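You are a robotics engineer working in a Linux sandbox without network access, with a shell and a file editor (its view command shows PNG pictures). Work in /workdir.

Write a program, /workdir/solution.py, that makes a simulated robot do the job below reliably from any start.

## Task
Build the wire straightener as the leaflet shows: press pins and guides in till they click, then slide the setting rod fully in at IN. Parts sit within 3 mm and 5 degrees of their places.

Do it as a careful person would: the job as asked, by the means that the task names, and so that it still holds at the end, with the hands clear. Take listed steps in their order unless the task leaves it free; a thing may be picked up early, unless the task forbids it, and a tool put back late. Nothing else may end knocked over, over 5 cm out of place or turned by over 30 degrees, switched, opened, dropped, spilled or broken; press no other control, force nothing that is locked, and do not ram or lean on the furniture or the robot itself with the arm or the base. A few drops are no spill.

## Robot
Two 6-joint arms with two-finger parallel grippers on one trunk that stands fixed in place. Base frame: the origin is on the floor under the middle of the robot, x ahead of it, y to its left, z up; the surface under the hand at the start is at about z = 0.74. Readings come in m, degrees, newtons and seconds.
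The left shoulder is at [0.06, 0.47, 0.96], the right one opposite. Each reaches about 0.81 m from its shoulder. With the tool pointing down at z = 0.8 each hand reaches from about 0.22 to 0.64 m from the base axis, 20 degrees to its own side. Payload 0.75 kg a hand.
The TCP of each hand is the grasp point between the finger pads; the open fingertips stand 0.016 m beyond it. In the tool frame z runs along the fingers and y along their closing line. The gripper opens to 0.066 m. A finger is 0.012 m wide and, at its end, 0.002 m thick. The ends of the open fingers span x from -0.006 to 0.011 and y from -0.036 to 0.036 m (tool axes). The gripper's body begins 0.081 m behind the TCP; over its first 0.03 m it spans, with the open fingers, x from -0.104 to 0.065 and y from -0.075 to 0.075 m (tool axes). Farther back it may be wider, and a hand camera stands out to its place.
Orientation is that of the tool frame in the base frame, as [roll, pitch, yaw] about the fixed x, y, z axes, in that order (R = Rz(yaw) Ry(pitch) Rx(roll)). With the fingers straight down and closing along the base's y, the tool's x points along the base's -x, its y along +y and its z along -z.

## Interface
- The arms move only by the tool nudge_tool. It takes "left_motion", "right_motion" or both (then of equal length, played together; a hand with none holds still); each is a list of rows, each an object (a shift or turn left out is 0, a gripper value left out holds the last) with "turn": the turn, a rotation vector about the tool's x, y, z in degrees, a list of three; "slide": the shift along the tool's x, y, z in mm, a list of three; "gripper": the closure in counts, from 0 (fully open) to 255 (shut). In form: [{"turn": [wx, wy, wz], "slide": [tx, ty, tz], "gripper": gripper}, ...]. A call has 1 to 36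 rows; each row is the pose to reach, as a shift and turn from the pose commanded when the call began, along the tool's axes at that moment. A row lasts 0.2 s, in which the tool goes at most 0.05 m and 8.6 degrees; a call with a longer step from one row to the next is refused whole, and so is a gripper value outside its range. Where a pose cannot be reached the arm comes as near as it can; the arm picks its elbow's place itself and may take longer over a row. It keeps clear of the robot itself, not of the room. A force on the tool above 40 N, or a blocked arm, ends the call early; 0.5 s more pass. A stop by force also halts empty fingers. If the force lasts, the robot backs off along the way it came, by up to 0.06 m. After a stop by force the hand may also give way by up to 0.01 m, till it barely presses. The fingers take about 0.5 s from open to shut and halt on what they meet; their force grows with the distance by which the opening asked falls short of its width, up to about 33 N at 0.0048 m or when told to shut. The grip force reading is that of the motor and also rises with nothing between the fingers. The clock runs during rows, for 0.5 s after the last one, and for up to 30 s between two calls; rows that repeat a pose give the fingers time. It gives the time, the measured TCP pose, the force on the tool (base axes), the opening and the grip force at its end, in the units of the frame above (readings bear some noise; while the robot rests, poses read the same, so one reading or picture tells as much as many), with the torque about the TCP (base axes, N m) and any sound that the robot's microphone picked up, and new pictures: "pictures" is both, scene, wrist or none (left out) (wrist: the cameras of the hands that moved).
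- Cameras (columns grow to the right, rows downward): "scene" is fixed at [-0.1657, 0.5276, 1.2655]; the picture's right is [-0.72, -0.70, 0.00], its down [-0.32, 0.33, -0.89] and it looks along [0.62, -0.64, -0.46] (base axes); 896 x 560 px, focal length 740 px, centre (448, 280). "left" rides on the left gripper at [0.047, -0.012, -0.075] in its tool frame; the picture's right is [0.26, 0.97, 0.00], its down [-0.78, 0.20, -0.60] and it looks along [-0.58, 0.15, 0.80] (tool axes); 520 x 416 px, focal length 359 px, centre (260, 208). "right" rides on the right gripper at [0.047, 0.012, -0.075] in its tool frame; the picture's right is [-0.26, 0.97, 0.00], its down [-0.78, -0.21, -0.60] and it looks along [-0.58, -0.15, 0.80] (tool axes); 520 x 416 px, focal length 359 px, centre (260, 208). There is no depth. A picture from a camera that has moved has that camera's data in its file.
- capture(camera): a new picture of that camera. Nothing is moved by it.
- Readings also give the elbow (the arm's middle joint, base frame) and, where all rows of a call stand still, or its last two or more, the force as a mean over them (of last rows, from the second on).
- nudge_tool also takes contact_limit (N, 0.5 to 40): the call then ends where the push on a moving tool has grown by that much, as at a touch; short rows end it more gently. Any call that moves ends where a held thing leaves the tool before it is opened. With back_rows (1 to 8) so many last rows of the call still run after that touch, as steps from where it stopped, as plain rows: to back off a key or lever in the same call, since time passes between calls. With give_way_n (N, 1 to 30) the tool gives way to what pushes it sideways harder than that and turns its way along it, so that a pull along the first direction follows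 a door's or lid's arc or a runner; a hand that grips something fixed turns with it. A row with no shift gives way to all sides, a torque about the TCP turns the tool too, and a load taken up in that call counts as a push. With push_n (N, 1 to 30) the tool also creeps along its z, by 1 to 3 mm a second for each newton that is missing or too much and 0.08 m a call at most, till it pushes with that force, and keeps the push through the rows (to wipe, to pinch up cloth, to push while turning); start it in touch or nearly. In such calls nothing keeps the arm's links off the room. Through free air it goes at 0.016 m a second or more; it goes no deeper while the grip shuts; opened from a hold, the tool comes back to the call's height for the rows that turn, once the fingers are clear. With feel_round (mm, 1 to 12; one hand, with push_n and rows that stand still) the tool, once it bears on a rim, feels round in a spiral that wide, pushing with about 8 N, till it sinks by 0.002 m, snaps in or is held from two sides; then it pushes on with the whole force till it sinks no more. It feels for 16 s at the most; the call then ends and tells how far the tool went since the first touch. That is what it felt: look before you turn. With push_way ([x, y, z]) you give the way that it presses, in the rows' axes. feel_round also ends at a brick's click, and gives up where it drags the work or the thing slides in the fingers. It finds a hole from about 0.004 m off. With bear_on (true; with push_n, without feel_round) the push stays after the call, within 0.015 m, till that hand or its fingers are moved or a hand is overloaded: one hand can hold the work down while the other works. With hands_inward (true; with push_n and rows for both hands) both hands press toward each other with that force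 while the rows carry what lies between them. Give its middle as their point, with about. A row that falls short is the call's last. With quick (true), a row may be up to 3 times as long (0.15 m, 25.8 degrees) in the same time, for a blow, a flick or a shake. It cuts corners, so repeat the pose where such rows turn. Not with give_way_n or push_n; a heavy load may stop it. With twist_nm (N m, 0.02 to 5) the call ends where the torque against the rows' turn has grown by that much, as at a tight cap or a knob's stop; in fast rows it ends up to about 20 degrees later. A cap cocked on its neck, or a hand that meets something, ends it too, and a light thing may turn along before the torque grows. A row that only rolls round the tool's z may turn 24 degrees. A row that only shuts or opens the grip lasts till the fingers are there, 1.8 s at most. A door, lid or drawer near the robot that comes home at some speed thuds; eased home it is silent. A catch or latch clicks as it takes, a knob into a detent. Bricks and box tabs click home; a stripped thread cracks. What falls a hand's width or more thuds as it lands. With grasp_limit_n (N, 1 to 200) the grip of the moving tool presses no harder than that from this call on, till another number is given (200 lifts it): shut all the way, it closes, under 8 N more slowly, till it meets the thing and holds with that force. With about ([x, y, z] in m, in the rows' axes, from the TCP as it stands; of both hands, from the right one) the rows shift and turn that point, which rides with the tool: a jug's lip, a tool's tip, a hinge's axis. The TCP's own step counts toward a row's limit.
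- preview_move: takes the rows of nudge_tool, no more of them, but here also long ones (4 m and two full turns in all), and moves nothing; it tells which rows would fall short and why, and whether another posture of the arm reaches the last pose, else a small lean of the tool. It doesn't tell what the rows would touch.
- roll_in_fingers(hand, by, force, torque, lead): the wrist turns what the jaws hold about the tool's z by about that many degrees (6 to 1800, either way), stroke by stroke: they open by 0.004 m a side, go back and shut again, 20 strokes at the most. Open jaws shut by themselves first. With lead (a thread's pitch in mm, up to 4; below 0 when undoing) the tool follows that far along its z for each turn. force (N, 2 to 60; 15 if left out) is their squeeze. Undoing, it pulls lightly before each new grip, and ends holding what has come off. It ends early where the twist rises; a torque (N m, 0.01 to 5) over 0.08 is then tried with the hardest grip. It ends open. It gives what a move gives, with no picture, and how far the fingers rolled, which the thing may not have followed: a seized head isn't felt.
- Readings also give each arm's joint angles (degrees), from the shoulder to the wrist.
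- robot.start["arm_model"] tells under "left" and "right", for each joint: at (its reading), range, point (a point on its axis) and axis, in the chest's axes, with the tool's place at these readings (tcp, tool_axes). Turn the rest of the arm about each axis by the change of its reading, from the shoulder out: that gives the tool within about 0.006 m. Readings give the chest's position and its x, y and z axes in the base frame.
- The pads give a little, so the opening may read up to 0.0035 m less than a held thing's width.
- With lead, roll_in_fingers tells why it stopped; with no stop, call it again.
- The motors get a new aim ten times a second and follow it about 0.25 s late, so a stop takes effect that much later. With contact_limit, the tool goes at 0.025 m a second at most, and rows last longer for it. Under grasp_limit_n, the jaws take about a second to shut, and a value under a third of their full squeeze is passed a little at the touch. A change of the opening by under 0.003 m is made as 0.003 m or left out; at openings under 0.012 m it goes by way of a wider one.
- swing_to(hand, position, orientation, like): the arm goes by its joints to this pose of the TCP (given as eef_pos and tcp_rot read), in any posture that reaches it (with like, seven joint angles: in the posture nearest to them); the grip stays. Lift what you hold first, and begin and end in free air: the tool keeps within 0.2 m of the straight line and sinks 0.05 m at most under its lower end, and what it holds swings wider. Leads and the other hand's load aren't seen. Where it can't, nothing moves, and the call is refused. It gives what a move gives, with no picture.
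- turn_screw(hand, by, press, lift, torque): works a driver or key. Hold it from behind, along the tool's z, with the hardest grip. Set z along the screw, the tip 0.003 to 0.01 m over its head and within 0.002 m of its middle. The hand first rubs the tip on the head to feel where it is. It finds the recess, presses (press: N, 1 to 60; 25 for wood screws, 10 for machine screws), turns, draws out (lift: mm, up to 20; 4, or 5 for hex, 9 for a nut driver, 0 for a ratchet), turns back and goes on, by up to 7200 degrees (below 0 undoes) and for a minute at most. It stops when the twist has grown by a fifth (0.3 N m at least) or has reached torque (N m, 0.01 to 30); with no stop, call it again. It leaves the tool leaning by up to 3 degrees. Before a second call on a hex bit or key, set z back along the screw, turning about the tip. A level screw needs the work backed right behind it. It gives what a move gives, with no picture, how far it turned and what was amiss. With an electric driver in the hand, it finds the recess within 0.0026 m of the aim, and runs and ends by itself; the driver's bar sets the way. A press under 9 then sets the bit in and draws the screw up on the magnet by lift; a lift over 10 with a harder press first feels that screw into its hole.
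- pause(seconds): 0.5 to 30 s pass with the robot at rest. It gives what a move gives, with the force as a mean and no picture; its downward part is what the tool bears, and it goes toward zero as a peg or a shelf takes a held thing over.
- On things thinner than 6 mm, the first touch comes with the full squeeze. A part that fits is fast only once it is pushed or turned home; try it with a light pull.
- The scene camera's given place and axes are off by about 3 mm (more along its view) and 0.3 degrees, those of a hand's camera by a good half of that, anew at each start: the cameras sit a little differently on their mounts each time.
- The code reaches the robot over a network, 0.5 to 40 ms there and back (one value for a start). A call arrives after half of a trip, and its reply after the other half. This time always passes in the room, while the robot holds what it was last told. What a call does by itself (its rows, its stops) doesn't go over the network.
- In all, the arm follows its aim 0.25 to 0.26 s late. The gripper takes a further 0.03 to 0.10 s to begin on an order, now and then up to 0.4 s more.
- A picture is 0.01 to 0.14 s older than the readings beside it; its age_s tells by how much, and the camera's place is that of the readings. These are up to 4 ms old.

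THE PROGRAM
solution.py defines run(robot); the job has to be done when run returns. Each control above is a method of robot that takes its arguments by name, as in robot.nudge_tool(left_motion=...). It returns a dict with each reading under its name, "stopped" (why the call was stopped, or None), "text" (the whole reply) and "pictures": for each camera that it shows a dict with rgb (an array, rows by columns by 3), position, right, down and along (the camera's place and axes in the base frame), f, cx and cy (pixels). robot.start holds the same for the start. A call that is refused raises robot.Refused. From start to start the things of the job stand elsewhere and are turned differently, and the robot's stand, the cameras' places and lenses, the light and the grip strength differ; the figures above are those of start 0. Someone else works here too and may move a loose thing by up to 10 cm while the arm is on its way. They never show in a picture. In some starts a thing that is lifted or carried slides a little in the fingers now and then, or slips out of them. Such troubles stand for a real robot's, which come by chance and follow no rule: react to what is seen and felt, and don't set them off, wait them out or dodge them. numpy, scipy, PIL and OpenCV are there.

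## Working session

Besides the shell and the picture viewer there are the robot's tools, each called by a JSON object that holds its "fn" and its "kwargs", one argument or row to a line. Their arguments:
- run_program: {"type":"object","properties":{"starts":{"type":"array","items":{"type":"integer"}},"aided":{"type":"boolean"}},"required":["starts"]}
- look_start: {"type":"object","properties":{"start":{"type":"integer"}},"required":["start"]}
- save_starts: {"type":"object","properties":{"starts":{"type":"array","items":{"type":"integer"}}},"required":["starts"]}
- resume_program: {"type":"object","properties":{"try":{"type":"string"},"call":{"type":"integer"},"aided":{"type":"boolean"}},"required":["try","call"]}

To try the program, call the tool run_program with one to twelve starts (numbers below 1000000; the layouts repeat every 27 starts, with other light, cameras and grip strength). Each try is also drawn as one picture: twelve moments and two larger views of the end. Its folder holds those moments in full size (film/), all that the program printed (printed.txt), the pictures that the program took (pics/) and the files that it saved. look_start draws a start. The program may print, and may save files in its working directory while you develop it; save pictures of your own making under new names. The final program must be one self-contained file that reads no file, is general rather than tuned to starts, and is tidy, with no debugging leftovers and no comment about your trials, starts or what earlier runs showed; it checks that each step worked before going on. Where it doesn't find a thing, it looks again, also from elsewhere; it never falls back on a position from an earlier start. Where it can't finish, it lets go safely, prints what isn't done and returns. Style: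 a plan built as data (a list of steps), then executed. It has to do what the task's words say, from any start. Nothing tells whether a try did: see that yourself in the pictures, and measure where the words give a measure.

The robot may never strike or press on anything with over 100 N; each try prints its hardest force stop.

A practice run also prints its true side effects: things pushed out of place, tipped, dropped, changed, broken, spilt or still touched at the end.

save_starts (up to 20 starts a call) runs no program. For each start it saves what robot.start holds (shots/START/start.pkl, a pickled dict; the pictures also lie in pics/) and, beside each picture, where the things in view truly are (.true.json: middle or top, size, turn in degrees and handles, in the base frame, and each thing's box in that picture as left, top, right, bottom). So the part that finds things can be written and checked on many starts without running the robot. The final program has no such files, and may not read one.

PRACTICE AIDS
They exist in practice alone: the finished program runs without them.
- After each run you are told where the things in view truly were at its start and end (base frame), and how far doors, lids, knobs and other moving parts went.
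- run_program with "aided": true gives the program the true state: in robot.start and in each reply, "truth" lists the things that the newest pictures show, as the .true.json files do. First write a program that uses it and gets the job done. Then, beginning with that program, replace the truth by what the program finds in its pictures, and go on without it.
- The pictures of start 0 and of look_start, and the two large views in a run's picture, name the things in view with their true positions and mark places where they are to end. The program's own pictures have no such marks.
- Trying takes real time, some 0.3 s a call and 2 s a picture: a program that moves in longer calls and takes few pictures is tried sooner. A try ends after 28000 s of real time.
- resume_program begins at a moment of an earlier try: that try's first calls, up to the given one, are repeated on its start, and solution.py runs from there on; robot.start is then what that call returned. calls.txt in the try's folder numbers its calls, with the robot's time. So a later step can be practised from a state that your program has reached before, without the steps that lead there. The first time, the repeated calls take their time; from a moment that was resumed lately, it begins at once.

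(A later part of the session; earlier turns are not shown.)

```bash
cd /workdir; cat src/i_grips*
```

```text
# ------------------------------------------------------------------ seats and grips

@dataclass(eq=False)
class Seat:
    """A place in the bed, which its part enters against the place's z."""
    model: Model
    pose: np.ndarray
    depth: float          # from where the part first meets the seat
    way: tuple            # distances from home at which the hand holds the part; at the first it lets go
    leeway: float         # up to which distance from home a part counts as being there
    under: object = None  # the seat that has to be filled before

    @property
    def clicks(self):
        return self.model in (PIN, GUIDE)

    @property
    def lift(self):
        return 20.0 + self.depth * self.pose[Z, Z]

    def stance(self, pose):
        """A part's distance from home, its miss at the seat's mouth and its tilt, from its pose in the bed."""
        local = invert(self.pose) @ pose
        mouth = self.model.shape.points[:, Z].min() + self.depth
        crossing = place_of(local) + local[:3, Z] * (mouth - local[Z, 3]) / local[Z, Z]
        return local[Z, 3], length(crossing[:2]), angle_between(local[:3, Z], UP)


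BUSHES = [Seat(BUSH, shift(x, y, 6.0), 4.0, (0.0,), 2.2) for x, y in HOLES]
ROLLERS = [Seat(ROLLER, bush.pose @ shift(z=1.5), 16.0, (2.0,), 2.8, bush) for bush in BUSHES]
PINS = [Seat(PIN, roller.under.pose, 30.0, (9.0,), 1.8, roller) for roller in ROLLERS]
GUIDES = [Seat(GUIDE, shift(x, 0.0, 3.0), 10.0, (3.5,), 1.2) for x in SLOTS]
WIRE_PATH = Seat(ROD, shift(-100.0, 0.0, 7.5) @ turn(Y, -90), 178.0, (42.0, 100.0, 156.0, 212.0), 2.0)


@dataclass
class Grips:
    """Poses of the tool in a part's frame, and the turns that leave the part looking the same."""
    poses: np.ndarray
    widths: np.ndarray
    worth: np.ndarray
    seating: np.ndarray   # what a grip is worth for setting the part into the bed
    symmetries: np.ndarray


# Where a part may sit on the pads (tool x and z), and what that is worth.
PAD_PLACES = np.array([(3, 10, 0), (3, 12, -0.6), (3, 13.5, -1.0), (-0.5, 12, -2.5), (6.5, 12, -2.5)])
PAD = np.array([3.0, 0.0, 10.0])
FINGERTIP = lattice((-2.0, 8.5), (-2.0, 2.0), (16.0,))
NO = -np.inf
LIFT = 30.0
AWKWARD = 2.0   # with no better grip at a seat, the bed is moved

# Levels of care: the least worth of a grip, and the margin to obstacles (mm) and to the joints' ends (degrees).
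CHOOSY, MAKESHIFT, TIGHT = (-1.5, 1.5), (NO, 1.5), (NO, -0.5)


def pinches(width, frame=np.eye(4), tilts=range(-180, 180, 15), worth=0.0, best=None):
    """Grips that close along the frame's y; with a best tilt they serve for seating too."""
    tilt, place = combinations(tilts, range(len(PAD_PLACES)))
    x, z, firmness = PAD_PLACES[place].T
    seating = np.full(len(tilt), NO) if best is None else worth + firmness - abs(tilt - best) / 25.0
    return [frame @ turn(Y, 180 - tilt) @ shift(-x, 0.0, -z), np.full(len(tilt), width), worth + firmness, seating]


def from_above(width, lowest, frame=np.eye(4), worth=0.0):
    """Grips for seating, which keep the fingertips at a height in the part's frame."""
    poses, *rest = pinches(width, frame, range(-55, 61, 5), worth, 0.0)
    return [shift(z=lowest - carry(poses, FINGERTIP)[..., Z].min(-1)) @ poses, *rest]


def grips(spin, flips, *families):
    spins, flip = combinations(np.arange(0, 360, spin), flips)
    return Grips(*map(np.concatenate, zip(*families)), turn(X, flip) @ turn(Z, spins))


ACROSS = (-120, -105, -90, -75, 75, 90, 105, 120)
ENDWISE = turn(X, 90)
GRIPS = {
    BUSH: grips(10, (0, 180), from_above(16, -2.5), from_above(16, 2.0, worth=-2),
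                pinches(16, tilts=ACROSS), pinches(20, ENDWISE, [0])),
    ROLLER: grips(10, (0, 180), from_above(34, -6.5), pinches(34, tilts=ACROSS),
                  pinches(34, shift(z=5), range(-45, 46, 15), -2), pinches(15, ENDWISE @ shift(z=9), [0])),
    PIN: grips(10, (0,), from_above(21.6, 10.5), pinches(21.6, shift(z=15), ACROSS),
               pinches(10, shift(z=-3), ACROSS + (-135, 135)), pinches(40, ENDWISE, [0]),
               pinches(10, shift(z=15) @ ENDWISE @ shift(z=11.5), [0], -2)),
    GUIDE: grips(180, (0,), pinches(26.4, ENDWISE), pinches(26.4, shift(y=4) @ ENDWISE, range(-175, 180, 10), -2), *[
        family for width, frame in ((17.6, turn(Z, 0)), (12, turn(Z, 90))) for family in (
            from_above(width, 1.0, frame), from_above(width, 5.0, frame, -2), pinches(width, frame),
            pinches(width, frame @ shift(z=7), worth=-2), pinches(width, frame @ shift(z=-7), worth=-2))]),
    ROD: grips(10, (0,), pinches(13, shift(z=3), range(-105, -34, 5), best=-65.0),
               pinches(13, tilts=range(-135, 136, 15)))}
SKEWS = shift(*PAD) @ twist(np.pad(lattice((0, -18, 18), [0], (0, -18, 18)), ((0, 0), (3, 0)))) @ shift(*-PAD)


def levelled(model, pose):
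    """A round part's pose, spun so that its y is level."""
    if model is GUIDE:
        return pose
    axis = pose[:3, Z]
    return shift(*place_of(pose)) @ turn(Z, heading(axis)) @ turn(Y, angle_between(axis, UP))


def ease(arm, tools, lift, margin):
    """How easily the arm takes each tool pose and lifts from it; NO where it cannot."""
    worth = np.where(tools[..., Z, Z] < -0.45, 3.0, NO)
    for rise in (0.0, lift):
        open_ = worth > NO
        q = arm.joints_for(moved(tools[open_], rise * UP))
        liking = np.minimum(arm.leeway(q) / 4, 3.0 - abs(q[:, 3]) / 40)   # the forearm's roll is soft
        worth[open_] = np.where(arm.can_take(q, margin), np.minimum(worth[open_], liking), NO)
    return worth


@dataclass
class Move:
    """One hand takes a part to a pose."""
    worth: float
    arm: Arm
    thing: Thing
    approach: np.ndarray   # the tool in the part's frame as the fingers shut
    held: np.ndarray       # the part in the tool's frame after that
    width: float
    stop: np.ndarray       # where the part is put down on its way; None if it goes into the bed


# ------------------------------------------------------------------ planning

class Planner:
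    """Chooses parts, hands and grips."""

    def __init__(self, arms, scene):
        self.arms, self.scene = arms, scene
        self.least, self.margin = CHOOSY
        self.shunned = []   # arms with tool poses that led to a setback

    def rate(self, arm, tools, widths, obstacles, lift):
        """Ease of each tool pose plus the room that the hand has there; NO where it does not fit."""
        worth = ease(arm, tools, lift, self.margin)
        widths = np.broadcast_to(widths, worth.shape)
        for width in np.unique(widths):
            for rise, extra, least, weight in ((1.5, 4, self.margin, 0.8), (1.5, 12, NO, 0.4), (15, 4, self.margin, 0.2)):
                chosen = (worth > NO) & (widths == width)
                gaps = arm.gaps(moved(tools[chosen], rise * UP), width + extra, obstacles, 5.0)
                worth[chosen] += np.where(gaps > least, weight * np.clip(gaps, 0, 5), NO)
        for pose in (pose for owner, pose in self.shunned if owner is arm):
            worth -= 4.0 * ((length(place_of(tools) - place_of(pose)) < 25)
                            & ((tools[..., :3, :3] * pose[:3, :3]).sum((-1, -2)) > 2.73))
        return worth

    def along(self, arm, way, local, widths, lift):
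        """The worth of tool poses in a part's frame all along a way: its poses, each with the things to ignore."""
        worth = np.full(local.shape[:-2], np.inf)
        widths = np.broadcast_to(widths, worth.shape)
        for pose, *without in way:
            open_ = worth > NO
            obstacles = self.scene.near(place_of(pose), 200.0, *without)
            worth[open_] = np.minimum(worth[open_], self.rate(arm, pose @ local[open_], widths[open_], obstacles, lift))
        return worth

    def options(self, arm, model, way, chosen=True, lift=LIFT, skew=np.eye(4), extra=0.0):
        """Each grip's worth on a part that goes a way, and the tool's pose in the part's frame."""
        table = GRIPS[model]
        local = table.symmetries @ table.poses[:, None] @ skew
        chosen = chosen & (table.worth > self.least)
        worth = np.full(local.shape[:2], NO)
        worth[chosen] = self.along(arm, way, local[chosen], table.widths[chosen, None] + extra, lift)
        return worth.max(1), local[np.arange(len(local)), worth.argmax(1)]

    def picks(self, thing):
        """For each arm, the options on a loose part; a guide also squares itself in fingers that come askew."""
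        clearance = self.scene.clearance(thing)
        thing.pose = moved(levelled(thing.model, thing.pose), -clearance * (abs(clearance) < 2.5) * UP)
        way = [(thing.pose, thing)]
        picks = {arm: self.options(arm, thing.model, way) for arm in self.arms}
        if thing.model is GUIDE and self.least == NO:
            for (arm, (worth, local)), skew in product(picks.items(), SKEWS[1:]):
                other, askew = self.options(arm, GUIDE, way, skew=skew, extra=4.0)
                better = other - 4.0 > worth
                worth[better], local[better] = other[better] - 4.0, askew[better]
        return picks

    def way_into(self, seat):
        return [(self.scene.bed.pose @ seat.pose @ shift(z=left),) for left in seat.way]

    def seatings(self, seat):
        """For each arm, each grip's worth at a seat."""
        table, way = GRIPS[seat.model], self.way_into(seat)
        blocked = seat.model.shape.gaps(way[0][0] @ shift(z=np.arange(0, max(seat.way[-1], seat.depth) + 8, 8)),
                                        self.scene.solids(*self.scene.work())).min() < (4.0 if seat.model is ROD else 0.5)
        return {arm: table.seating + self.options(arm, seat.model, way, (table.seating > NO) & (not blocked), seat.lift)[0]
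                for arm in self.arms}

    def direct(self, thing, picks, seatings, stop=None):
        moves, table = [], GRIPS[thing.model]
        for arm, (worth, local) in picks.items():
            best = np.argmax(worth + seatings[arm])
            moves.append(Move(worth[best] + seatings[arm][best], arm, thing, local[best],
                              invert(table.poses[best]), table.widths[best], stop))
        return max(moves, key=lambda move: move.worth)

    def delivery(self, arm, part, width, way, lift=LIFT):
        """The best turn of a part in hand, of those that leave it the same, for going a way; None if none does."""
        turns = GRIPS[part.model].symmetries
        for self.least, self.margin in (MAKESHIFT, TIGHT):
            worth = self.along(arm, way, turns @ invert(part.pose), width, lift)
            if worth.max() > NO:
                return turns[worth.argmax()]
        return None

    def free_spots(self, *without):
        """Level places with room around them, and how much."""
        scene = self.scene
        spots = scene.middle + lattice(np.arange(-200, 201, 10), np.arange(-300, 301, 10), [0])
        spots[:, Z] = scene.ground(spots)
        room = np.where(scene.ours(spots, 45.0) & np.isin(spots[:, Z], (BENCH, TRAY_TOP))
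                        & (scene.ground(spots[:, None] + square(24, 24)) == spots[:, Z:]).all(1), 60.0, 0.0)
        for solid in scene.solids(*without):
            higher = solid.corners[:, Z].max() > spots[:, Z] + 1
            room[higher] = np.minimum(room[higher], solid.distance(spots[higher] + 10 * UP))
        for socket in carry(scene.trays[1].pose, np.pad(PIN_SOCKETS, ((0, 0), (0, 1)))):
            room[length(spots - socket) < 30] = 0.0
        chosen = []
        for k in np.argsort(-room)[:np.count_nonzero(room > 26)]:
            if (length(spots[chosen] - spots[k]) > 35).all():
                chosen.append(k)
        return spots[chosen], room[chosen]

    def has_room(self, model, poses, *without):
        """Which poses leave a part clear of other things, with all of it over one top and away from the bench's edge."""
        points = carry(poses, model.shape.points[::3])
        grounds = self.scene.ground(points)
        return ((grounds == grounds[:, :1]).all(-1) & self.scene.ours(points, 15.0).all(-1)
                & (model.shape.gaps(moved(poses, 3.0 * UP), self.scene.solids(*without), 2.0) > 1.0))

    def stops(self, model, spots, *without):
        """For each steady way to lie: that pose, level poses at the spots to carry it, and their spots."""
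        for height, tilt, roll, period in model.rests:
            if tilt != 180 and (model is not PIN or tilt):
                spot, yaw = combinations(np.arange(len(spots)), np.arange(0, period, 20))
                places = shift(*spots[spot].T) @ turn(Z, yaw)
                rest = shift(z=height) @ turn(Y, tilt) @ turn(Z, roll)
                fits = self.has_room(model, places @ rest, *without)
                yield rest, places[fits], spot[fits]

    def prospects(self, model, rest, stops, worths):
        """For each stop, roughly the best that some arm makes of it with the grips it may use."""
        table = GRIPS[model]
        floor = [box((-500, 500), (-500, 500), (-50, 0))]
        best = np.full(len(stops), NO)
        for arm, worth in worths.items():
            kinds, spins = combinations(np.flatnonzero(worth > NO), np.arange(len(table.symmetries)))
            tools = rest @ table.symmetries[spins] @ table.poses[kinds]
            fine = tools[:, Z, Z] < -0.45
            for width in np.unique(table.widths[kinds]):
                chosen = fine & (table.widths[kinds] == width)
                fine[chosen] = arm.gaps(tools[chosen], width + 8, floor, 1.0) > 0.3
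            ranked = np.flatnonzero(fine)[np.argsort(-worth[kinds[fine]])]
            ranked = ranked[::1 + len(ranked) * len(stops) // 30000]
            if ranked.size:
                ways = ease(arm, stops[:, None] @ tools[ranked], LIFT, self.margin) + worth[kinds[ranked]]
                best = np.maximum(best, ways.max(1))
        return best

    def by_way_of_stop(self, thing, picks, seatings=None):
        """The move to a place on the bench, from where the part can be seated if that is asked for."""
        model, table = thing.model, GRIPS[thing.model]
        spots, room = self.free_spots(thing)
        firsts = {arm: worth + table.worth for arm, (worth, _) in picks.items()}
        stops = []
        for rest, places, spot in self.stops(model, spots, thing):
            worth = self.prospects(model, rest, places, firsts) + room[spot] / 15
            worth -= length(spots[spot] - thing.place) / 200 + 5.0 * (model in (BUSH, ROLLER)) * (rest[Z, Z] < 0.5)
            if seatings is not None:
                fine = worth > NO
                worth[fine] += self.prospects(model, rest, places[fine], seatings)
            for k in np.unique(spot[worth > NO]):
                best = np.argmax(np.where(spot == k, worth, NO))
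                stops.append((worth[best], places[best] @ rest))
        moves = []
        for rough, stop in sorted(stops, key=lambda pair: -pair[0])[:12]:
            there = {arm: self.options(arm, model, [(stop, thing)], (firsts[arm] > NO) | (
                seatings is not None and seatings[arm] > NO)) for arm in self.arms}
            move = self.direct(thing, picks, {arm: table.worth + there[arm][0] for arm in self.arms}, stop)
            onward = 0.0 if seatings is None else self.direct(thing, there, seatings).worth
            move.worth = (move.worth + onward + rough) / 3
            moves += [move] if move.worth > NO else []
            if len(moves) == 3:
                break
        return max(moves, key=lambda move: move.worth, default=None)

    def toward(self, seat):
        """Moves that take a part to a seat: straight there, by one stop, by two."""
        seatings, table = self.seatings(seat), GRIPS[seat.model]
        if max(worth.max() for worth in seatings.values()) == NO:
            return
        picks = {thing: self.picks(thing) for thing in self.scene.loose if thing.model is seat.model}
        move = max((self.direct(thing, picks[thing], seatings) for thing in picks), key=lambda move: move.worth)
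        yield move if move.worth > NO else None
        firsts = {thing: max(worth.max() for worth, _ in picks[thing].values()) for thing in picks}
        things = [thing for thing in sorted(picks, key=firsts.get, reverse=True) if firsts[thing] > NO]
        for thing in things:
            yield self.by_way_of_stop(thing, picks[thing], seatings)
        steep = np.where(table.seating > table.worth - 1.85, table.worth, NO)
        for thing in things if self.least == NO else ():
            yield self.by_way_of_stop(thing, picks[thing], dict.fromkeys(self.arms, steep))

    def plan(self, seat):
        """The next move toward filling a seat, if need be one that takes another part out of the way."""
        wanted = np.array([thing.place for thing in self.scene.loose if thing.model is seat.model])
        if not len(wanted):
            raise Missing(self.scene.bed.place)
        strays = [thing for thing in self.scene.loose if self.scene.ground(thing.place[None])[0] == BED_TOP]
        for self.least, self.margin in (CHOOSY, MAKESHIFT, TIGHT):
            moves = chain((self.by_way_of_stop(stray, self.picks(stray)) for stray in strays), self.toward(seat))
            move = next(filter(None, moves), None)
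            if move:
                return move
        for other in self.scene.loose:
            if other.model not in (seat.model, ROD) and length(wanted - other.place).min() < 70:
                move = self.by_way_of_stop(other, self.picks(other))
                if move:
                    return move
        raise Setback("no grip takes a %s to its seat" % seat.model.name)

    def clearing(self):
        """A move for a part by the bed that no grip could take once the bed has filled up, or None."""
        scene, (self.least, self.margin) = self.scene, MAKESHIFT
        for thing in scene.loose:
            if thing.model is not ROD and scene.bed.solids[0].distance(thing.place) < 90:
                picks, fitted = self.picks(thing), scene.fitted
                scene.fitted = {seat: Thing(seat.model, scene.bed.pose @ seat.pose) for seat in BUSHES
                                + ROLLERS * (thing.model is not BUSH) + PINS * (thing.model in (PIN, GUIDE))}
                hemmed = max(worth.max() for worth, _ in self.picks(thing).values()) == NO
                move = self.by_way_of_stop(thing, picks) if hemmed else None
                scene.fitted = fitted
                if move:
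                    return move
        return None

    def any_stop(self, arm, part, width):
        """The nearest pose on the bench in which the hand can leave the part that it holds."""
        spots, _ = self.free_spots()
        as_held = shift(*-place_of(arm.tool() @ part.pose)) @ arm.tool() @ part.pose
        as_held = moved(as_held, -carry(as_held, part.model.shape.points)[:, Z].min() * UP)
        spots = spots[np.argsort(length(spots - arm.point(PAD)))]
        lying, turns = [places @ rest for rest, places, _ in self.stops(part.model, spots)], GRIPS[part.model].symmetries
        as_held = moved(as_held, spots)
        for drop, stops in product((0.0, 3.0, 6.0), lying + [as_held[self.has_room(part.model, as_held)]]):
            stops = moved(stops, drop * UP)
            for stop in stops[(ease(arm, stops[:, None] @ turns @ invert(part.pose), LIFT, 4.0) > NO).any(-1)][:40]:
                if self.delivery(arm, part, width, [(stop,)]) is not None:
                    return stop
        raise Setback("there is no place to put the %s down" % part.model.name)

    def regrip(self, thing, way):
        """The best grip on a part that stands in the bed, for taking it along a way."""
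        table, (self.least, self.margin) = GRIPS[thing.model], MAKESHIFT
        picks = {arm: self.options(arm, thing.model, way, table.seating > NO, 20.0) for arm in self.arms}
        return self.direct(thing, picks, dict.fromkeys(self.arms, table.seating))

    def presser(self, seat):
        """The arm, the tool's pose and its point with which the shut fingertips best press a part toward home."""
        thing, (self.least, self.margin) = self.scene.fitted[seat], MAKESHIFT
        tilt, lean, spin = combinations(np.arange(0, 61, 10), np.arange(0, 360, 20), np.arange(0, 360, 20))
        local = turn(Z, lean) @ turn(Y, 180 - tilt) @ turn(Z, spin)
        heights = carry(local, FINGERTIP)[..., Z]
        low = np.exp(heights.min(-1, keepdims=True) - heights)
        tips = low @ FINGERTIP / low.sum(-1, keepdims=True)
        local = shift(z=seat.model.shape.points[:, Z].max()) @ local @ shift(*-tips.T)
        way, tools, worth = [(thing.pose, thing), (self.scene.bed.pose @ seat.pose, thing)], thing.pose @ local, []
        for arm in self.arms:
            q = arm.joints_for(tools)
            twisting = np.cross(arm.frames(q)[1][:, :3, Z], tools[:, :3, Z]) @ thing.pose[:3, Z]   # the forearm's roll
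            worth.append(self.along(arm, way, local, 0.0, LIFT) - tilt / 8
                         - np.nan_to_num(4.0 * abs(twisting) + abs(q - arm.joints).max(-1) / 100))
        if np.max(worth) == NO:
            raise Setback("the %s cannot be pressed" % thing.model.name)
        hand, best = divmod(np.argmax(worth), len(tools))
        return self.arms[hand], tools[best], tips[best]

    def awkward(self, seat):
        """Whether the bed stands so that a seat is hard to get at."""
        self.least, self.margin = CHOOSY
        return max(worth.max() for worth in self.seatings(seat).values()) < AWKWARD

    def handy_pose(self):
        """The nearest pose for the bed, in the open between the trays, at which no empty seat is awkward."""
        scene, ends = self.scene, np.array([place_of(seat.pose) for seat in GUIDES])
        fixed = [solid for thing in scene.trays + [scene.stand, scene.leaflet] for solid in thing.solids]
        spots = scene.middle + lattice(np.arange(10, 80, 5), np.arange(-30, 31, 5), [12])
        room = np.min([solid.distance(spots) for solid in fixed], 0)
        x, y, _ = spots[np.argmax(np.minimum(room, 104) + 0.05 * room - 0.1 * spots[:, X])]
        nearer, yaw = combinations((0, 20), (-90, -75, -105, 55, 70, 120))
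        poses = flat_pose(x - nearer, y, BED_TOP, yaw)
        ways = length(carry(poses, ends) - carry(scene.bed.pose, ends)).max(-1) + 20.0 * (yaw > 0)
        for k in np.argsort(ways):
            trial = Planner(self.arms, scene.imagined(poses[k]))
            if BED.shape.gaps(poses[k:k + 1], fixed)[0] > 12.0 and not any(
                    trial.awkward(seat) for seat in GUIDES + [WIRE_PATH] if seat not in scene.fitted):
                return poses[k]
        return poses[0]

    def haul(self):
        """A grip on an end pin and the bed's poses for a stretch toward the handy pose; None if there is none."""
        scene, goal = self.scene, self.handy_pose()
        motion = untwist(invert(scene.bed.pose) @ goal)
        pins = {scene.fitted[seat]: seat for seat in (PINS[0], PINS[-1])}
        ways = {pin: length(place_of(goal @ seat.pose) - pin.place) for pin, seat in pins.items()}
        for pin in sorted(pins, key=ways.get, reverse=True):
            beds = scene.bed.pose @ twist(np.outer(np.linspace(0.2, 1, 5), motion) * min(1.0, 50.0 / ways[pin]))
            move = self.regrip(pin, [(pin.pose, pin), (beds[-1] @ invert(scene.bed.pose) @ pin.pose, *scene.work())])
            if ways[pin] > 12.0 and move.worth > NO:
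                return move, beds
        return None
```

```bash
cd /workdir; dev/mv.sh 022_start17 15 "bed|CHECK|search" 170 | head -70; cat dev/mv.sh; cat dev/ov.py
```

```text
MOVE pin right [321.7 -8.7 748.9] final worth 12.1 tilt 42 t 900 
 refit pin [0.4 3.3 -0.2] 0.68 44 #191
 track [0.7 2.2 0.5] [0.0 0.0 -0.2 0.0 0.1 0.2] [-4.9, -5.1, 3.7] | [1.7 -0.3 -0.2] [0.1 -0.2 0.1 0.3 -0.1 0.0 ] [-4.7, -6.0, 2.9] | [1.1 -2.9 -6.4] [0.4 0.2 0.1 0.2 -0.3
 settle [1.1 -2.9 -6.4] | [0.6 -6.9 -3.4] | [0.8 -6.5 -3.4] | [0.7 -6.0 -3.7] | [0.7 -5.3 -3.7]
SETBACK Setback the fingers do not get to the pin #192#193#194#195#196#197#198#199#200
POINT c610 t959 ('pin', 10) done 14 

#!/bin/bash
# mv.sh RUN n [exclude]: the log of the n-th move
awk -v n=$2 '/^MOVE|^HAUL/{k++} k==n{print}' /workdir/runs/$1/log.txt | grep -vE "${3:-track|settle}" | sed -E 's/\[ +/[/g; s/  +/ /g; s/\. /.0 /g' | awk '/^ #/{printf "%s",$1; next} /^ (aim|sink|bear|track|settle)/{ if($1==p){$1=""; printf " |%s",$0} else {p=$1; printf "\n%s",$0}; next} {p=""; printf "\n%s ",$0}' | cut -c1-${4:-420}; echo
import sys,pickle,cv2,numpy as np,glob
# ov.py RUN n[:r] ... ; r=0 whole picture
d=sorted(glob.glob('/workdir/runs/%s*'%sys.argv[1]))[0]; ims=[]; S=416
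for a in sys.argv[2:]:
    n,r=(list(map(int,a.split(':')))+[70])[:2]; tag,jpg,uv,ok,c=pickle.load(open(d+"/ov/%04d.pkl"%n,"rb"))[:5]; im=cv2.imdecode(jpg,1)
    if r==0: c=np.array(im.shape[1::-1])/2; r=im.shape[1]/2
    s=S/2/r; im=cv2.warpAffine(im,np.array([[s,0,(r-c[0])*s],[0,s,(r-c[1])*s]]),(S,S),flags=cv2.INTER_CUBIC)
    for p,g in zip((uv-c+r)*s,ok): cv2.circle(im,(int(round(p[0])),int(round(p[1]))),1,(0,255,0) if g else (255,0,255),-1)
    cv2.putText(im,'%d %s'%(n,tag),(3,15),0,.55,(0,255,255),2); ims.append(im)
k=min(4,len(ims)); ims+=[ims[0]*0]*(-len(ims)%k); cv2.imwrite('/workdir/dbg/a.png',np.vstack([np.hstack(ims[i:i+k]) for i in range(0,len(ims),k)]))
```

```bash
cd /workdir; for n in 16 17 18; do dev/mv.sh 022_start17 $n "bed|CHECK|search" 400 | head -12; done; python dev/ov.py 022_start17 191:0 201:0 211:0 221:0 191:70 201:70 211:70 221:70
```

```text
MOVE pin right [322.1 -5.4 749.1] final worth 10.8 tilt 39 t 959 
 refit pin [1.3 2.6 -0.2] 0.80 73 #201
 track [-1.5 -2.7 1.8] [0.0 -0.0 -0.3 -0.0 0.4 0.1] [-6.5, -4.8, 2.6] | [-1.2 -0.6 -0.6] [0.1 -0.1 -0.2 0.2 0.2 0.1] [-5.1, -5.1, 2.6] | [-1.4 3.4 -7.8] [0.4 0.3 -0.2 0.1 -0.0 -0.4] [-5.9, -9.0, 12.0]
 settle [-1.4 3.4 -7.8] | [-1.4 4.5 -7.1] | [-1.3 5.1 -6.6] | [-1.1 4.9 -6.3] | [-1.1 5.1 -6.1]
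SETBACK Setback the fingers do not get to the pin #202#203#204#205#206#207#208#209#210
 weeded guide [541.9 -60.3 761.9] 0.38 171 
POINT c660 t1107 ('pin', 10) done 14 


MOVE pin right [323.5 -2.8 748.9] final worth 6.6 tilt 34 t 1107 
 refit pin [0.6 0.1 -0.2] 0.80 72 #211
 track [-1.4 -2.7 1.8] [0.0 -0.1 -0.2 0.0 0.1 0.1] [-4.5, -6.2, 3.6] | [-0.2 -2.1 0.6] [0.1 -0.0 -0.5 -0.0 0.3 0.4] [-5.3, -4.5, 3.2] | [-1.4 2.0 -4.9] [0.3 0.1 -0.3 -0.1 -0.0 0.2] [-5.0, -8.0, 8.0]
 settle [-1.4 2.0 -4.9] | [-1.3 4.1 -3.8] | [-1.2 4.1 -3.7] | [-1.2 4.0 -3.5] | [-1.3 3.5 -3.5]
SETBACK Setback the fingers do not get to the pin #212#213#214#215#216#217#218#219#220
POINT c685 t1164 ('pin', 10) done 14 


MOVE pin right [324.0 -2.6 748.9] final worth 6.2 tilt 34 t 1164 
 refit pin [1.5 2.8 0.1] 0.69 53 #221
 track [0.1 1.1 1.4] [-0.1 -0.1 0.0 0.1 -0.0 -0.1] [-4.9, -6.0, 2.1] | [1.1 3.0 0.3] [-0.0 -0.1 -0.2 0.4 0.0 -0.3] [-5.1, -5.7, 3.7] | [1.2 -1.1 -2.5] [0.2 0.0 -0.1 0.2 -0.1 -0.1] [-5.0, -7.8, 4.3]
 settle [1.2 -1.1 -2.5] | [1.8 -2.4 -1.5] | [1.7 -2.5 -1.5] | [1.5 -2.4 -1.5] | [1.5 -2.2 -1.4]
 [heard: thud] 
 gripped 0.0 of 21.6 from 41.6 [1.5 -2.2 -1.4] 
SETBACK Setback the fingers missed the pin #222#223#224#225#226#227#228#229#230
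 weeded pin [325.5 0.2 749.0 ] 0.07 204 
POINT c736 t1302 ('pin', 10) done 14 
SETBACK Missing [486.4 140.0 762.0 ] #231#232#233#234#235#236#237#238#239
POINT c764 t1392 ('pin', 10) done 14 
```

View /workdir/dbg/a.png

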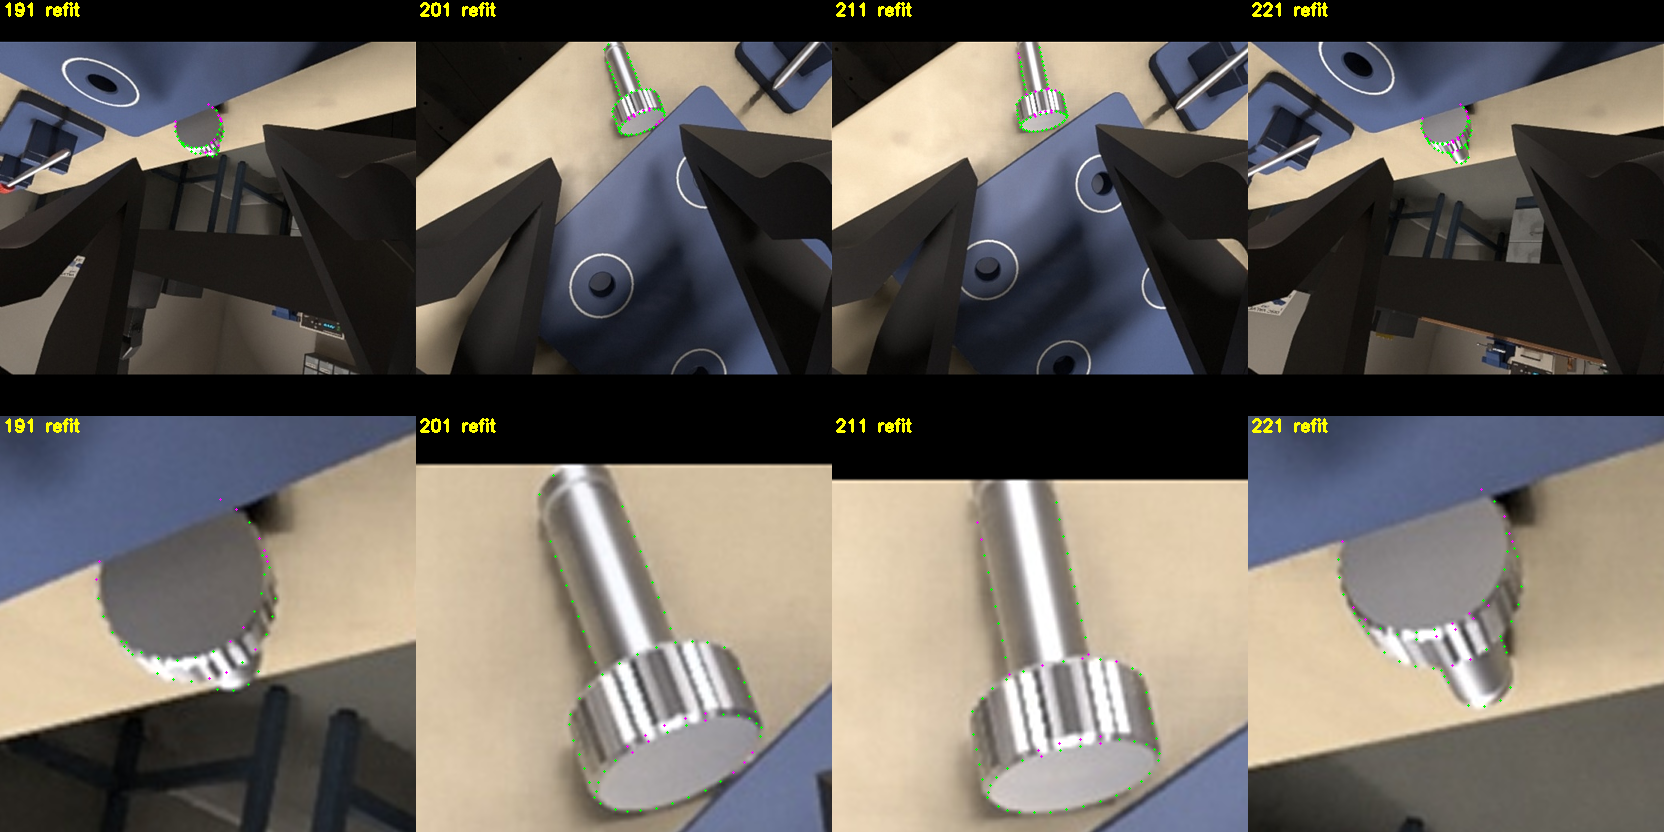

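```bash
cd /workdir; cat src/b_arm*; cat dev/vw.py dev/harness.py
```

```text
# ------------------------------------------------------------------ the arms

OPEN = 66.0
JOINT_RANGE = np.array([[-60, 110], [-60, 68], [24, 150], [-125, 125], [14, 118], [-170, 170]])
ERROR_SPREAD = np.array([0.6, 0.8, 0.8, 2.5, 2.5, 2.5,       # joint zeros
                         5.0, 5.0, 5.0, 0.5, 0.5, 0.5,       # the arm's foot
                         1.6, 1.6, 1.6, 0.25, 0.25, 0.25])   # the camera's mount
BENCH_MIDDLE = shift(480.0, 0.0, BENCH)
TRUNK = box((-200, 183), (-700, 700), (600, 858))   # the robot keeps its arms out of here

# Sections of a finger from its tip back: z, lowest and highest x, inner and outer y.
FINGER = np.array([[16, -2, 8.5, 0, 2.5], [0, -7, 11.5, 0.5, 9], [-35, -22, 19, 2.5, 25],
                   [-50, -31, 28, 3, 29], [-76, -31, 28, 3, 29]])


def finger_piece(side, zs):
    """A stretch of one finger of the shut hand."""
    x0, x1, y0, y1 = (np.interp(np.negative(zs), -FINGER[:, 0], FINGER[:, k]) for k in range(1, 5))
    points = np.array([np.stack([x, side * y, zs], -1)
                       for x, y in ((x0, y0), (x1, y0), (x0, y1), (x1, y1), ((x0 + x1) / 2, y1))])
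    return Shape(points.reshape(-1, 3), [Solid(points[:4, [0, len(zs) // 2, -1]].reshape(-1, 3))])


FINGERS = {side: [finger_piece(side, zs) for zs in ((16, 12, 8, 4, 0, -6, -13), (-13, -22, -35, -50, -62, -76))]
           for side in (1, -1)}


def read_pose(reply, hand):
    pose = shift(*(1000.0 * np.array(reply[hand + "_eef_pos"])))
    pose[:3, :3] = Rotation.from_euler("xyz", reply[hand + "_tcp_rot"], degrees=True).as_matrix()
    return pose


def given_camera(picture):
    pose = shift(*(1000.0 * np.array(picture["position"])))
    axes = np.stack([picture["right"], picture["down"], picture["along"]], -1)
    pose[:3, :3] = Rotation.from_matrix(axes).as_matrix()
    return pose


def lattice(xs, ys, zs):
    return np.stack(combinations(xs, ys, zs), -1).astype(float)


class Arm:
    """Kinematics and shape of one arm, with the errors that calibration finds."""

    def __init__(self, hand, start):
        self.hand = hand
        self.sign = 1 if hand == "right" else -1
        model = start["arm_model"][hand]
        points = 1000.0 * np.array(model["point"])
        self.shoulder = points[1] + 1000.0 * np.array(start["chest position"])
        upper = points[3] - points[1]
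        self.upper = length(upper)
        self.crook = angle_between(upper, UP) - model["at"][1]
        self.fore = length(points[5] - points[3])
        self.reach = length(1000.0 * np.array(model["tcp"]) - points[5])
        self.mount = invert(read_pose(start, hand)) @ given_camera(start["pictures"][hand])
        self.errors = np.zeros(18)
        near, far = sorted([-2 * self.sign, 30 * self.sign])
        self.body = [box((-35, 26), (-76, 76), (-112, -74)),
                     Solid([[x, y, z] for y in (near, far) for x, z in
                            ((20, -82), (20, -90), (51, -71), (65, -84), (50, -98))]),
                     Solid([[x, y, z] for y in (-25, 25) for x, z in
                            ((-35, -105), (-35, -130), (-94, -87), (-110, -116), (-70, -137))]),
                     box((-42, 25), (-25, 25), (-200, -112))]
        self.body_shape = Shape(np.vstack([lattice((-35, 26), np.linspace(-76, 76, 9), (-74, -112)),
                                           lattice((-94, -65), (-25, -8, 8, 25), (-87,)),
                                           lattice((51,), np.linspace(near, far, 3), (-71,)),
                                           *[solid.corners for solid in self.body[1:3]]]), self.body[:3])
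        self.joints = np.zeros(6)
        self.command = np.zeros(6)
        self.reckoned = np.inf   # over how many calls the command has been reckoned since it was last known
        self.opening = OPEN

    def frames(self, q):
        """Frames of the upper arm, the forearm and the tool for joint angles."""
        waist = shift(*self.shoulder) @ turn(Z, self.sign * q[..., 0])
        upper = waist @ turn(Y, q[..., 1] + self.crook)
        fore = upper @ shift(z=self.upper) @ turn(Y, q[..., 2] - self.crook)
        wrist = fore @ shift(z=self.fore) @ turn(Z, self.sign * q[..., 3]) @ turn(Y, q[..., 4])
        return upper, fore, wrist @ turn(Z, self.sign * q[..., 5]) @ shift(z=self.reach)

    def nominal(self, q):
        """The tool pose that the robot reads at these joint angles."""
        return self.frames(q)[2]

    def nominal_joints(self, pose):
        """Joint angles for poses as the robot reads them; NaN where out of reach."""
        wrist = place_of(pose) - self.reach * pose[..., :3, Z] - self.shoulder
        cosine = ((wrist ** 2).sum(-1) - self.upper ** 2 - self.fore ** 2) / (2 * self.upper * self.fore)
        bend = np.arccos(np.where(abs(cosine) <= 1, cosine, np.nan))
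        lean = np.degrees(np.arctan2(length(wrist[..., :2]), wrist[..., 2])
                          - np.arctan2(self.fore * np.sin(bend), self.upper + self.fore * cosine))
        bend = np.degrees(bend)
        rest = invert(turn(Z, heading(wrist)) @ turn(Y, lean + bend)) @ pose
        return np.stack([self.sign * heading(wrist), lean - self.crook, bend + self.crook,
                         self.sign * heading(rest[..., :3, Z]),
                         np.degrees(np.arccos(np.clip(rest[..., 2, 2], -1, 1))),
                         self.sign * np.degrees(np.arctan2(rest[..., 2, 1], -rest[..., 2, 0]))], -1)

    @staticmethod
    def foot(errors):
        return BENCH_MIDDLE @ twist(errors[..., 6:12]) @ invert(BENCH_MIDDLE)

    def tool(self, q=None, errors=None):
        """Where the tool truly is at these readings."""
        q = self.joints if q is None else q
        errors = self.errors if errors is None else errors
        return self.foot(errors) @ self.nominal(q + errors[..., :6])

    def camera(self, q=None, errors=None):
        errors = self.errors if errors is None else errors
        return self.tool(q, errors) @ self.lens(errors)

    def lens(self, errors=None):
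        """The camera's pose in the tool frame."""
        return self.mount @ twist((self.errors if errors is None else errors)[..., 12:])

    def joints_for(self, pose):
        """Readings at which the tool truly has these poses."""
        return self.nominal_joints(invert(self.foot(self.errors)) @ pose) - self.errors[:6]

    @staticmethod
    def leeway(q):
        """Degrees left to the nearest end of the working range; negative beyond it."""
        room = np.minimum(q - JOINT_RANGE[:, 0], JOINT_RANGE[:, 1] - q).min(-1)
        return np.nan_to_num(room, nan=-99.0)

    def jacobian(self, q):  #DBG
        """Tool motion (mm and degrees, base axes) per degree of each joint."""  #DBG
        poses = self.tool(q + 0.01 * np.vstack([np.zeros(6), np.eye(6)]))  #DBG
        turns = untwist(poses[1:] @ invert(poses[0]))[:, 3:]  #DBG
        return np.hstack([place_of(poses[1:]) - place_of(poses[0]), turns]).T / 0.01  #DBG
  #DBG
    def point(self, point):
        """Where a point of the tool frame is now."""
        return carry(self.tool(), point[None])[0]

    def speeds(self, point):
        """How far each joint moves a point of the tool frame per degree."""
        places = carry(self.tool(self.joints + 0.01 * np.vstack([np.zeros(6), np.eye(6)])), point[None])[:, 0]
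        return (places[1:] - places[0]).T / 0.01

    def fingers(self, opening):
        """The fingers as solids in the tool frame."""
        return [solid.at(shift(y=side * opening / 2))
                for side, pieces in FINGERS.items() for piece in pieces for solid in piece.solids]

    def gaps(self, poses, opening, obstacles, enough=20.0):
        """The least gap between the hand and the obstacles at each tool pose."""
        gaps = enough
        for side, pieces in FINGERS.items():
            for piece in pieces:
                gaps = piece.gaps(poses @ shift(y=side * opening / 2), obstacles, gaps)
        return self.body_shape.gaps(poses, obstacles, gaps + 4.0) - 4.0

    def can_take(self, q, leeway=0.0):
        """Which postures lie within the joints' ranges, and keep the hand off the forearm and the wrist off the trunk."""
        fine = self.leeway(q) >= leeway
        _, fore, tool = self.frames(q[fine])
        corners = carry(invert(fore) @ tool, self.body[2].corners)
        fine[fine] = (((length(corners[..., :2]) > 50) | (corners[..., Z] > self.fore + 20)).all(-1)
                      & (TRUNK.distance(place_of(tool) - self.reach * tool[:, :3, Z]) > 30.0))
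        return fine

    def forearm(self, q):
        """Points on the axes of the forearm and the wrist."""
        _, fore, tool = self.frames(q + self.errors[:6])
        return np.concatenate([carry(fore, np.outer([0.4, 0.7, 1.0], self.fore * UP)), carry(tool, -140.0 * UP[None])], -2)

    def solids(self, q=None):
        """The whole arm as solids in the base frame."""
        q = self.joints if q is None else q
        upper, fore, _ = self.frames(q + self.errors[:6])
        tool = self.tool(q)
        return ([solid.at(tool) for solid in self.fingers(self.opening) + self.body]
                + [LINK.at(upper), LINK.at(fore)])


LINK = box((-45, 45), (-45, 45), (-30, 335))

from mp import *
import harness,lib
def rec(run,n): return pickle.load(open(sorted(glob.glob('/workdir/runs/%s*'%run))[0]+'/ov/%04d.pkl'%n,'rb'))
def getview(run,n):
    tag,jpg,uv,ok,c,d=rec(run,n); v=View(dict(rgb=cv2.imdecode(jpg,1)[...,::-1],f=d['f'],cx=d['c'][0]+.5,cy=d['c'][1]+.5),d['cam'])
    v.blockers=[Solid(a.astype(float),b.astype(float)) for a,b in d['blockers']]; v.joints=d['joints']; v.d=d; return v
def builder(run,call):
    P=pickle.load(open(sorted(glob.glob('/workdir/runs/%s*'%run))[0]+'/points.pkl','rb')); d=P[max(k for k in P if k<=call)]
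    b=Builder(FakeRobot(pickle.load(open(d['origin'],'rb'))['start'])); harness.restore(lib,b,d); return b
"""Development wrapper: logs, overlays, state dumps and resuming."""
import sys,pickle,time,traceback,os,types,shutil,glob
def load():
    lib=types.ModuleType('lib'); sys.modules['lib']=lib; src=open('/workdir/dev/lib.py').read(); open('lib.py','w').write(src); exec(compile(src,os.path.abspath('lib.py'),'exec'),lib.__dict__); return lib
class GiveUp(Exception): pass
def allseats(L): return L.BUSHES+L.ROLLERS+L.PINS+L.GUIDES+[L.WIRE_PATH]
class Proxy:
    def __init__(s,robot,st,start=None): s.r=robot; s.st=st; s.start=start or robot.start; s.Refused=robot.Refused
    def __getattr__(s,name):
        f=getattr(s.r,name)
        def g(**a):
            r=f(**a); s.st.count+=1
            for l in r.get('text','').split('\n'):
                if l.startswith('heard') or 'out of reach' in l or 'short' in l: print('      [%s]'%l[:200],file=s.st.f)
            if r.get('stopped'): print('      [STOPPED %s]'%r['stopped'][:200],file=s.st.f)
            return r
        return g
def state(L,b):
    S=allseats(L); sc=b.scene; fit=list(sc.fitted.values())
    return dict(errors=[a.errors for a in b.arms],commands=[a.command for a in b.arms],sure=[a.reckoned for a in b.arms],joints=[a.joints for a in b.arms],tints=[b.tints.get(a) for a in b.arms+[None]],
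      things=[(t.model.name,t.pose) for t in sc.things() if t not in fit],fitted=[(S.index(k),t.pose) for k,t in sc.fitted.items()],done=[S.index(k) for k in sc.seated],clicks=b.rig.clicks,scene_pose=b.calibration.scene_pose())
def restore(L,b,d):
    S=allseats(L); M={m.name:m for m in list(L.KIT)+[L.STATION,L.LEAFLET,L.STAND,L.BED]}
    sc=b.scene=L.Scene(L.np.array([P for n,P in d['things'] if n=='tray']))
    for n,P in d['things']:
        if n in('station','leaflet','stand','bed'): setattr(sc,n,L.Thing(M[n],P))
        elif n!='tray': sc.loose.append(L.Thing(M[n],P))
    sc.fitted={S[k]:L.Thing(S[k].model,P) for k,P in d['fitted']}; sc.seated={S[k] for k in d['done']}; b.done=set(L.PLAN[:1]); b.rig.clicks=d.get('clicks',0)
    for a,e,c,s,q in zip(b.arms,d['errors'],d['commands'],d['sure'],d['joints']): a.errors,a.command,a.reckoned,a.joints=e,c,99,q
    b.tints=dict(zip(b.arms+[None],d['tints'])); b.calibration=types.SimpleNamespace(scene_pose=lambda:d['scene_pose'])
def attach(L,robot,cls=None):
    np,cv2=L.np,L.cv2; f=open('log.txt','w'); calls=[]; n=[0]; os.makedirs('ov',exist_ok=True); st=types.SimpleNamespace(b=None,calls=calls,f=f,count=0,points={})
    L.LOG.append(lambda *a:print(*(('%.2f'%x if isinstance(x,float) else x) for x in a),file=f,flush=True))
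    def show(tag,views,model,pose,others):
        for view in views:
            e=L.sighted(model,pose,view,others); uv,nn=view.normals(*L.posed(pose,e))
            if len(e): off,cl=view.edge_search(uv,nn,1.5)
            else: off=cl=np.zeros(0)
            n[0]+=1; pickle.dump((tag,cv2.imencode('.jpg',view.rgb[...,::-1],[1,95])[1],uv,(cl>.25)&(abs(off)<1),view.project(L.place_of(pose)[None])[0],
                dict(cam=view.pose,f=view.focal,c=view.centre,pose=pose,model=getattr(model,'name','assembly'),joints=view.joints,hand=view.arm and view.arm.hand,opening=view.arm and view.arm.opening,blockers=[(s.corners.astype('f4'),s.planes.astype('f4')) for s in view.blockers])),open('ov/%04d.pkl'%n[0],'wb'))
            print('      #%d c%d'%(n[0],st.count),file=f)
    L.SHOW.append(show); play=L.Rig.play
    def play2(self,arm,commands,opening=None,picture=False):
        q0=arm.joints.copy()
        try: return play(self,arm,commands,opening,picture)
        finally:
            r=self.reply; J=arm.jacobian(arm.joints); F=np.array(r[arm.hand+'_ft_force']); T=np.array(r[arm.hand+'_ft_torque'])
            calls.append((arm.hand,sys._getframe(1).f_code.co_name,sys._getframe(2).f_code.co_name,q0,np.array(commands)[-3:],arm.joints.copy(),J[:3].T@F*np.degrees(.001)+J[3:].T@T,F,bool(st.b and st.b.hold),st.count))
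    L.Rig.play=play2
    start=None; found=None
    if robot.start['time_s']>1:
        for p in sorted(glob.glob('/workdir/runs/*/points.pkl')):
            for k,d in pickle.load(open(p,'rb')).items():
                if abs(d['time']-robot.start['time_s'])<15 and max(abs(np.subtract(robot.start[h+'_eef_pos'],d['eef'][h])).max() for h in('left','right'))<3e-4: found=(p,k,d)
        start=pickle.load(open(found[2]['origin'],'rb'))['start']; st.count=found[1]; print('RESUMED',found[:2],file=f)
    b=st.b=(cls or L.Builder)(Proxy(robot,st,start)); mb=b.map_bench; st.origin=None
    if found: restore(L,b,found[2]); b.rig.note(robot.start); b.rig.clicks=found[2].get('clicks',0); st.origin=found[2]['origin']; b.done|=set(L.PLAN[:2])
    def m(views):
        b.scene=mb(views); dump(L,b,views,'map.pkl'); L.log('MAP missing',[b.scene.missing(m) for m in L.KIT],'bed',b.scene.bed.place,L.heading(b.scene.bed.pose[:3,0])); return b.scene
    b.map_bench=m
    def checkpoint(b,goal):
        if b.scene and not b.hold:
            S=allseats(L); r=b.rig.reply; print('POINT c%d t%.0f'%(st.count,r['time_s']),(goal.model.name,S.index(goal)) if goal in S else '','done',len(b.scene.seated),file=f,flush=True)
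            st.points[st.count]=dict(state(L,b),time=r['time_s'],eef={h:r[h+'_eef_pos'] for h in('left','right')},origin=st.origin); pickle.dump(st.points,open('points.pkl','wb'))
    L.CHECKPOINT=checkpoint; rec=b.recover; st.setbacks=0; t0=robot.start['time_s']
    def recover(*a):
        st.setbacks+=1
        st.msgs=getattr(st,'msgs',[])+[str(a[0].args[0])[:30]]
        if len(st.msgs)>3 and len(set(st.msgs[-4:]))==1: raise GiveUp
        if st.setbacks>st.most or b.rig.reply['time_s']-t0>st.limit: raise GiveUp
        return rec(*a)
    b.recover=recover; st.most,st.limit=12,2000
    if not found:
        os.makedirs('/workdir/dbg/starts',exist_ok=True); st.origin='/workdir/dbg/starts/%d_%d.pkl'%(time.time(),abs(hash(tuple(robot.start['left_eef_pos'])))%10**8)
        pickle.dump(dict(start={k:v for k,v in robot.start.items() if k!='truth'}),open(st.origin,'wb'))
    return st
def dump(L,e,views,name):
    cv2=L.cv2; s={k:v for k,v in e.rig.robot.start.items() if k!='truth'}
    pickle.dump(dict(state(L,e),start=s,views=[(None if v.arm is None else e.arms.index(v.arm),v.joints,v.pose,cv2.imencode('.png',v.rgb)[1],v.focal,v.centre,[(b.corners,b.planes) for b in v.blockers]) for v in views]),open(name,'wb'))
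def guarded(st,fn):
    try: fn()
    except GiveUp: print('GAVE UP',file=st.f); print('GAVE UP (dev limit)')
    except Exception: print(traceback.format_exc(),file=st.f,flush=True); print('EXCEPTION')
    finally:
        pickle.dump(st.calls,open('calls.pkl','wb')); print('END cpu %.0f sim %.0f calls %d rss %d'%(time.process_time(),st.b.rig.reply['time_s'],st.count,__import__('resource').getrusage(0).ru_maxrss/1024),file=st.f,flush=True)
```

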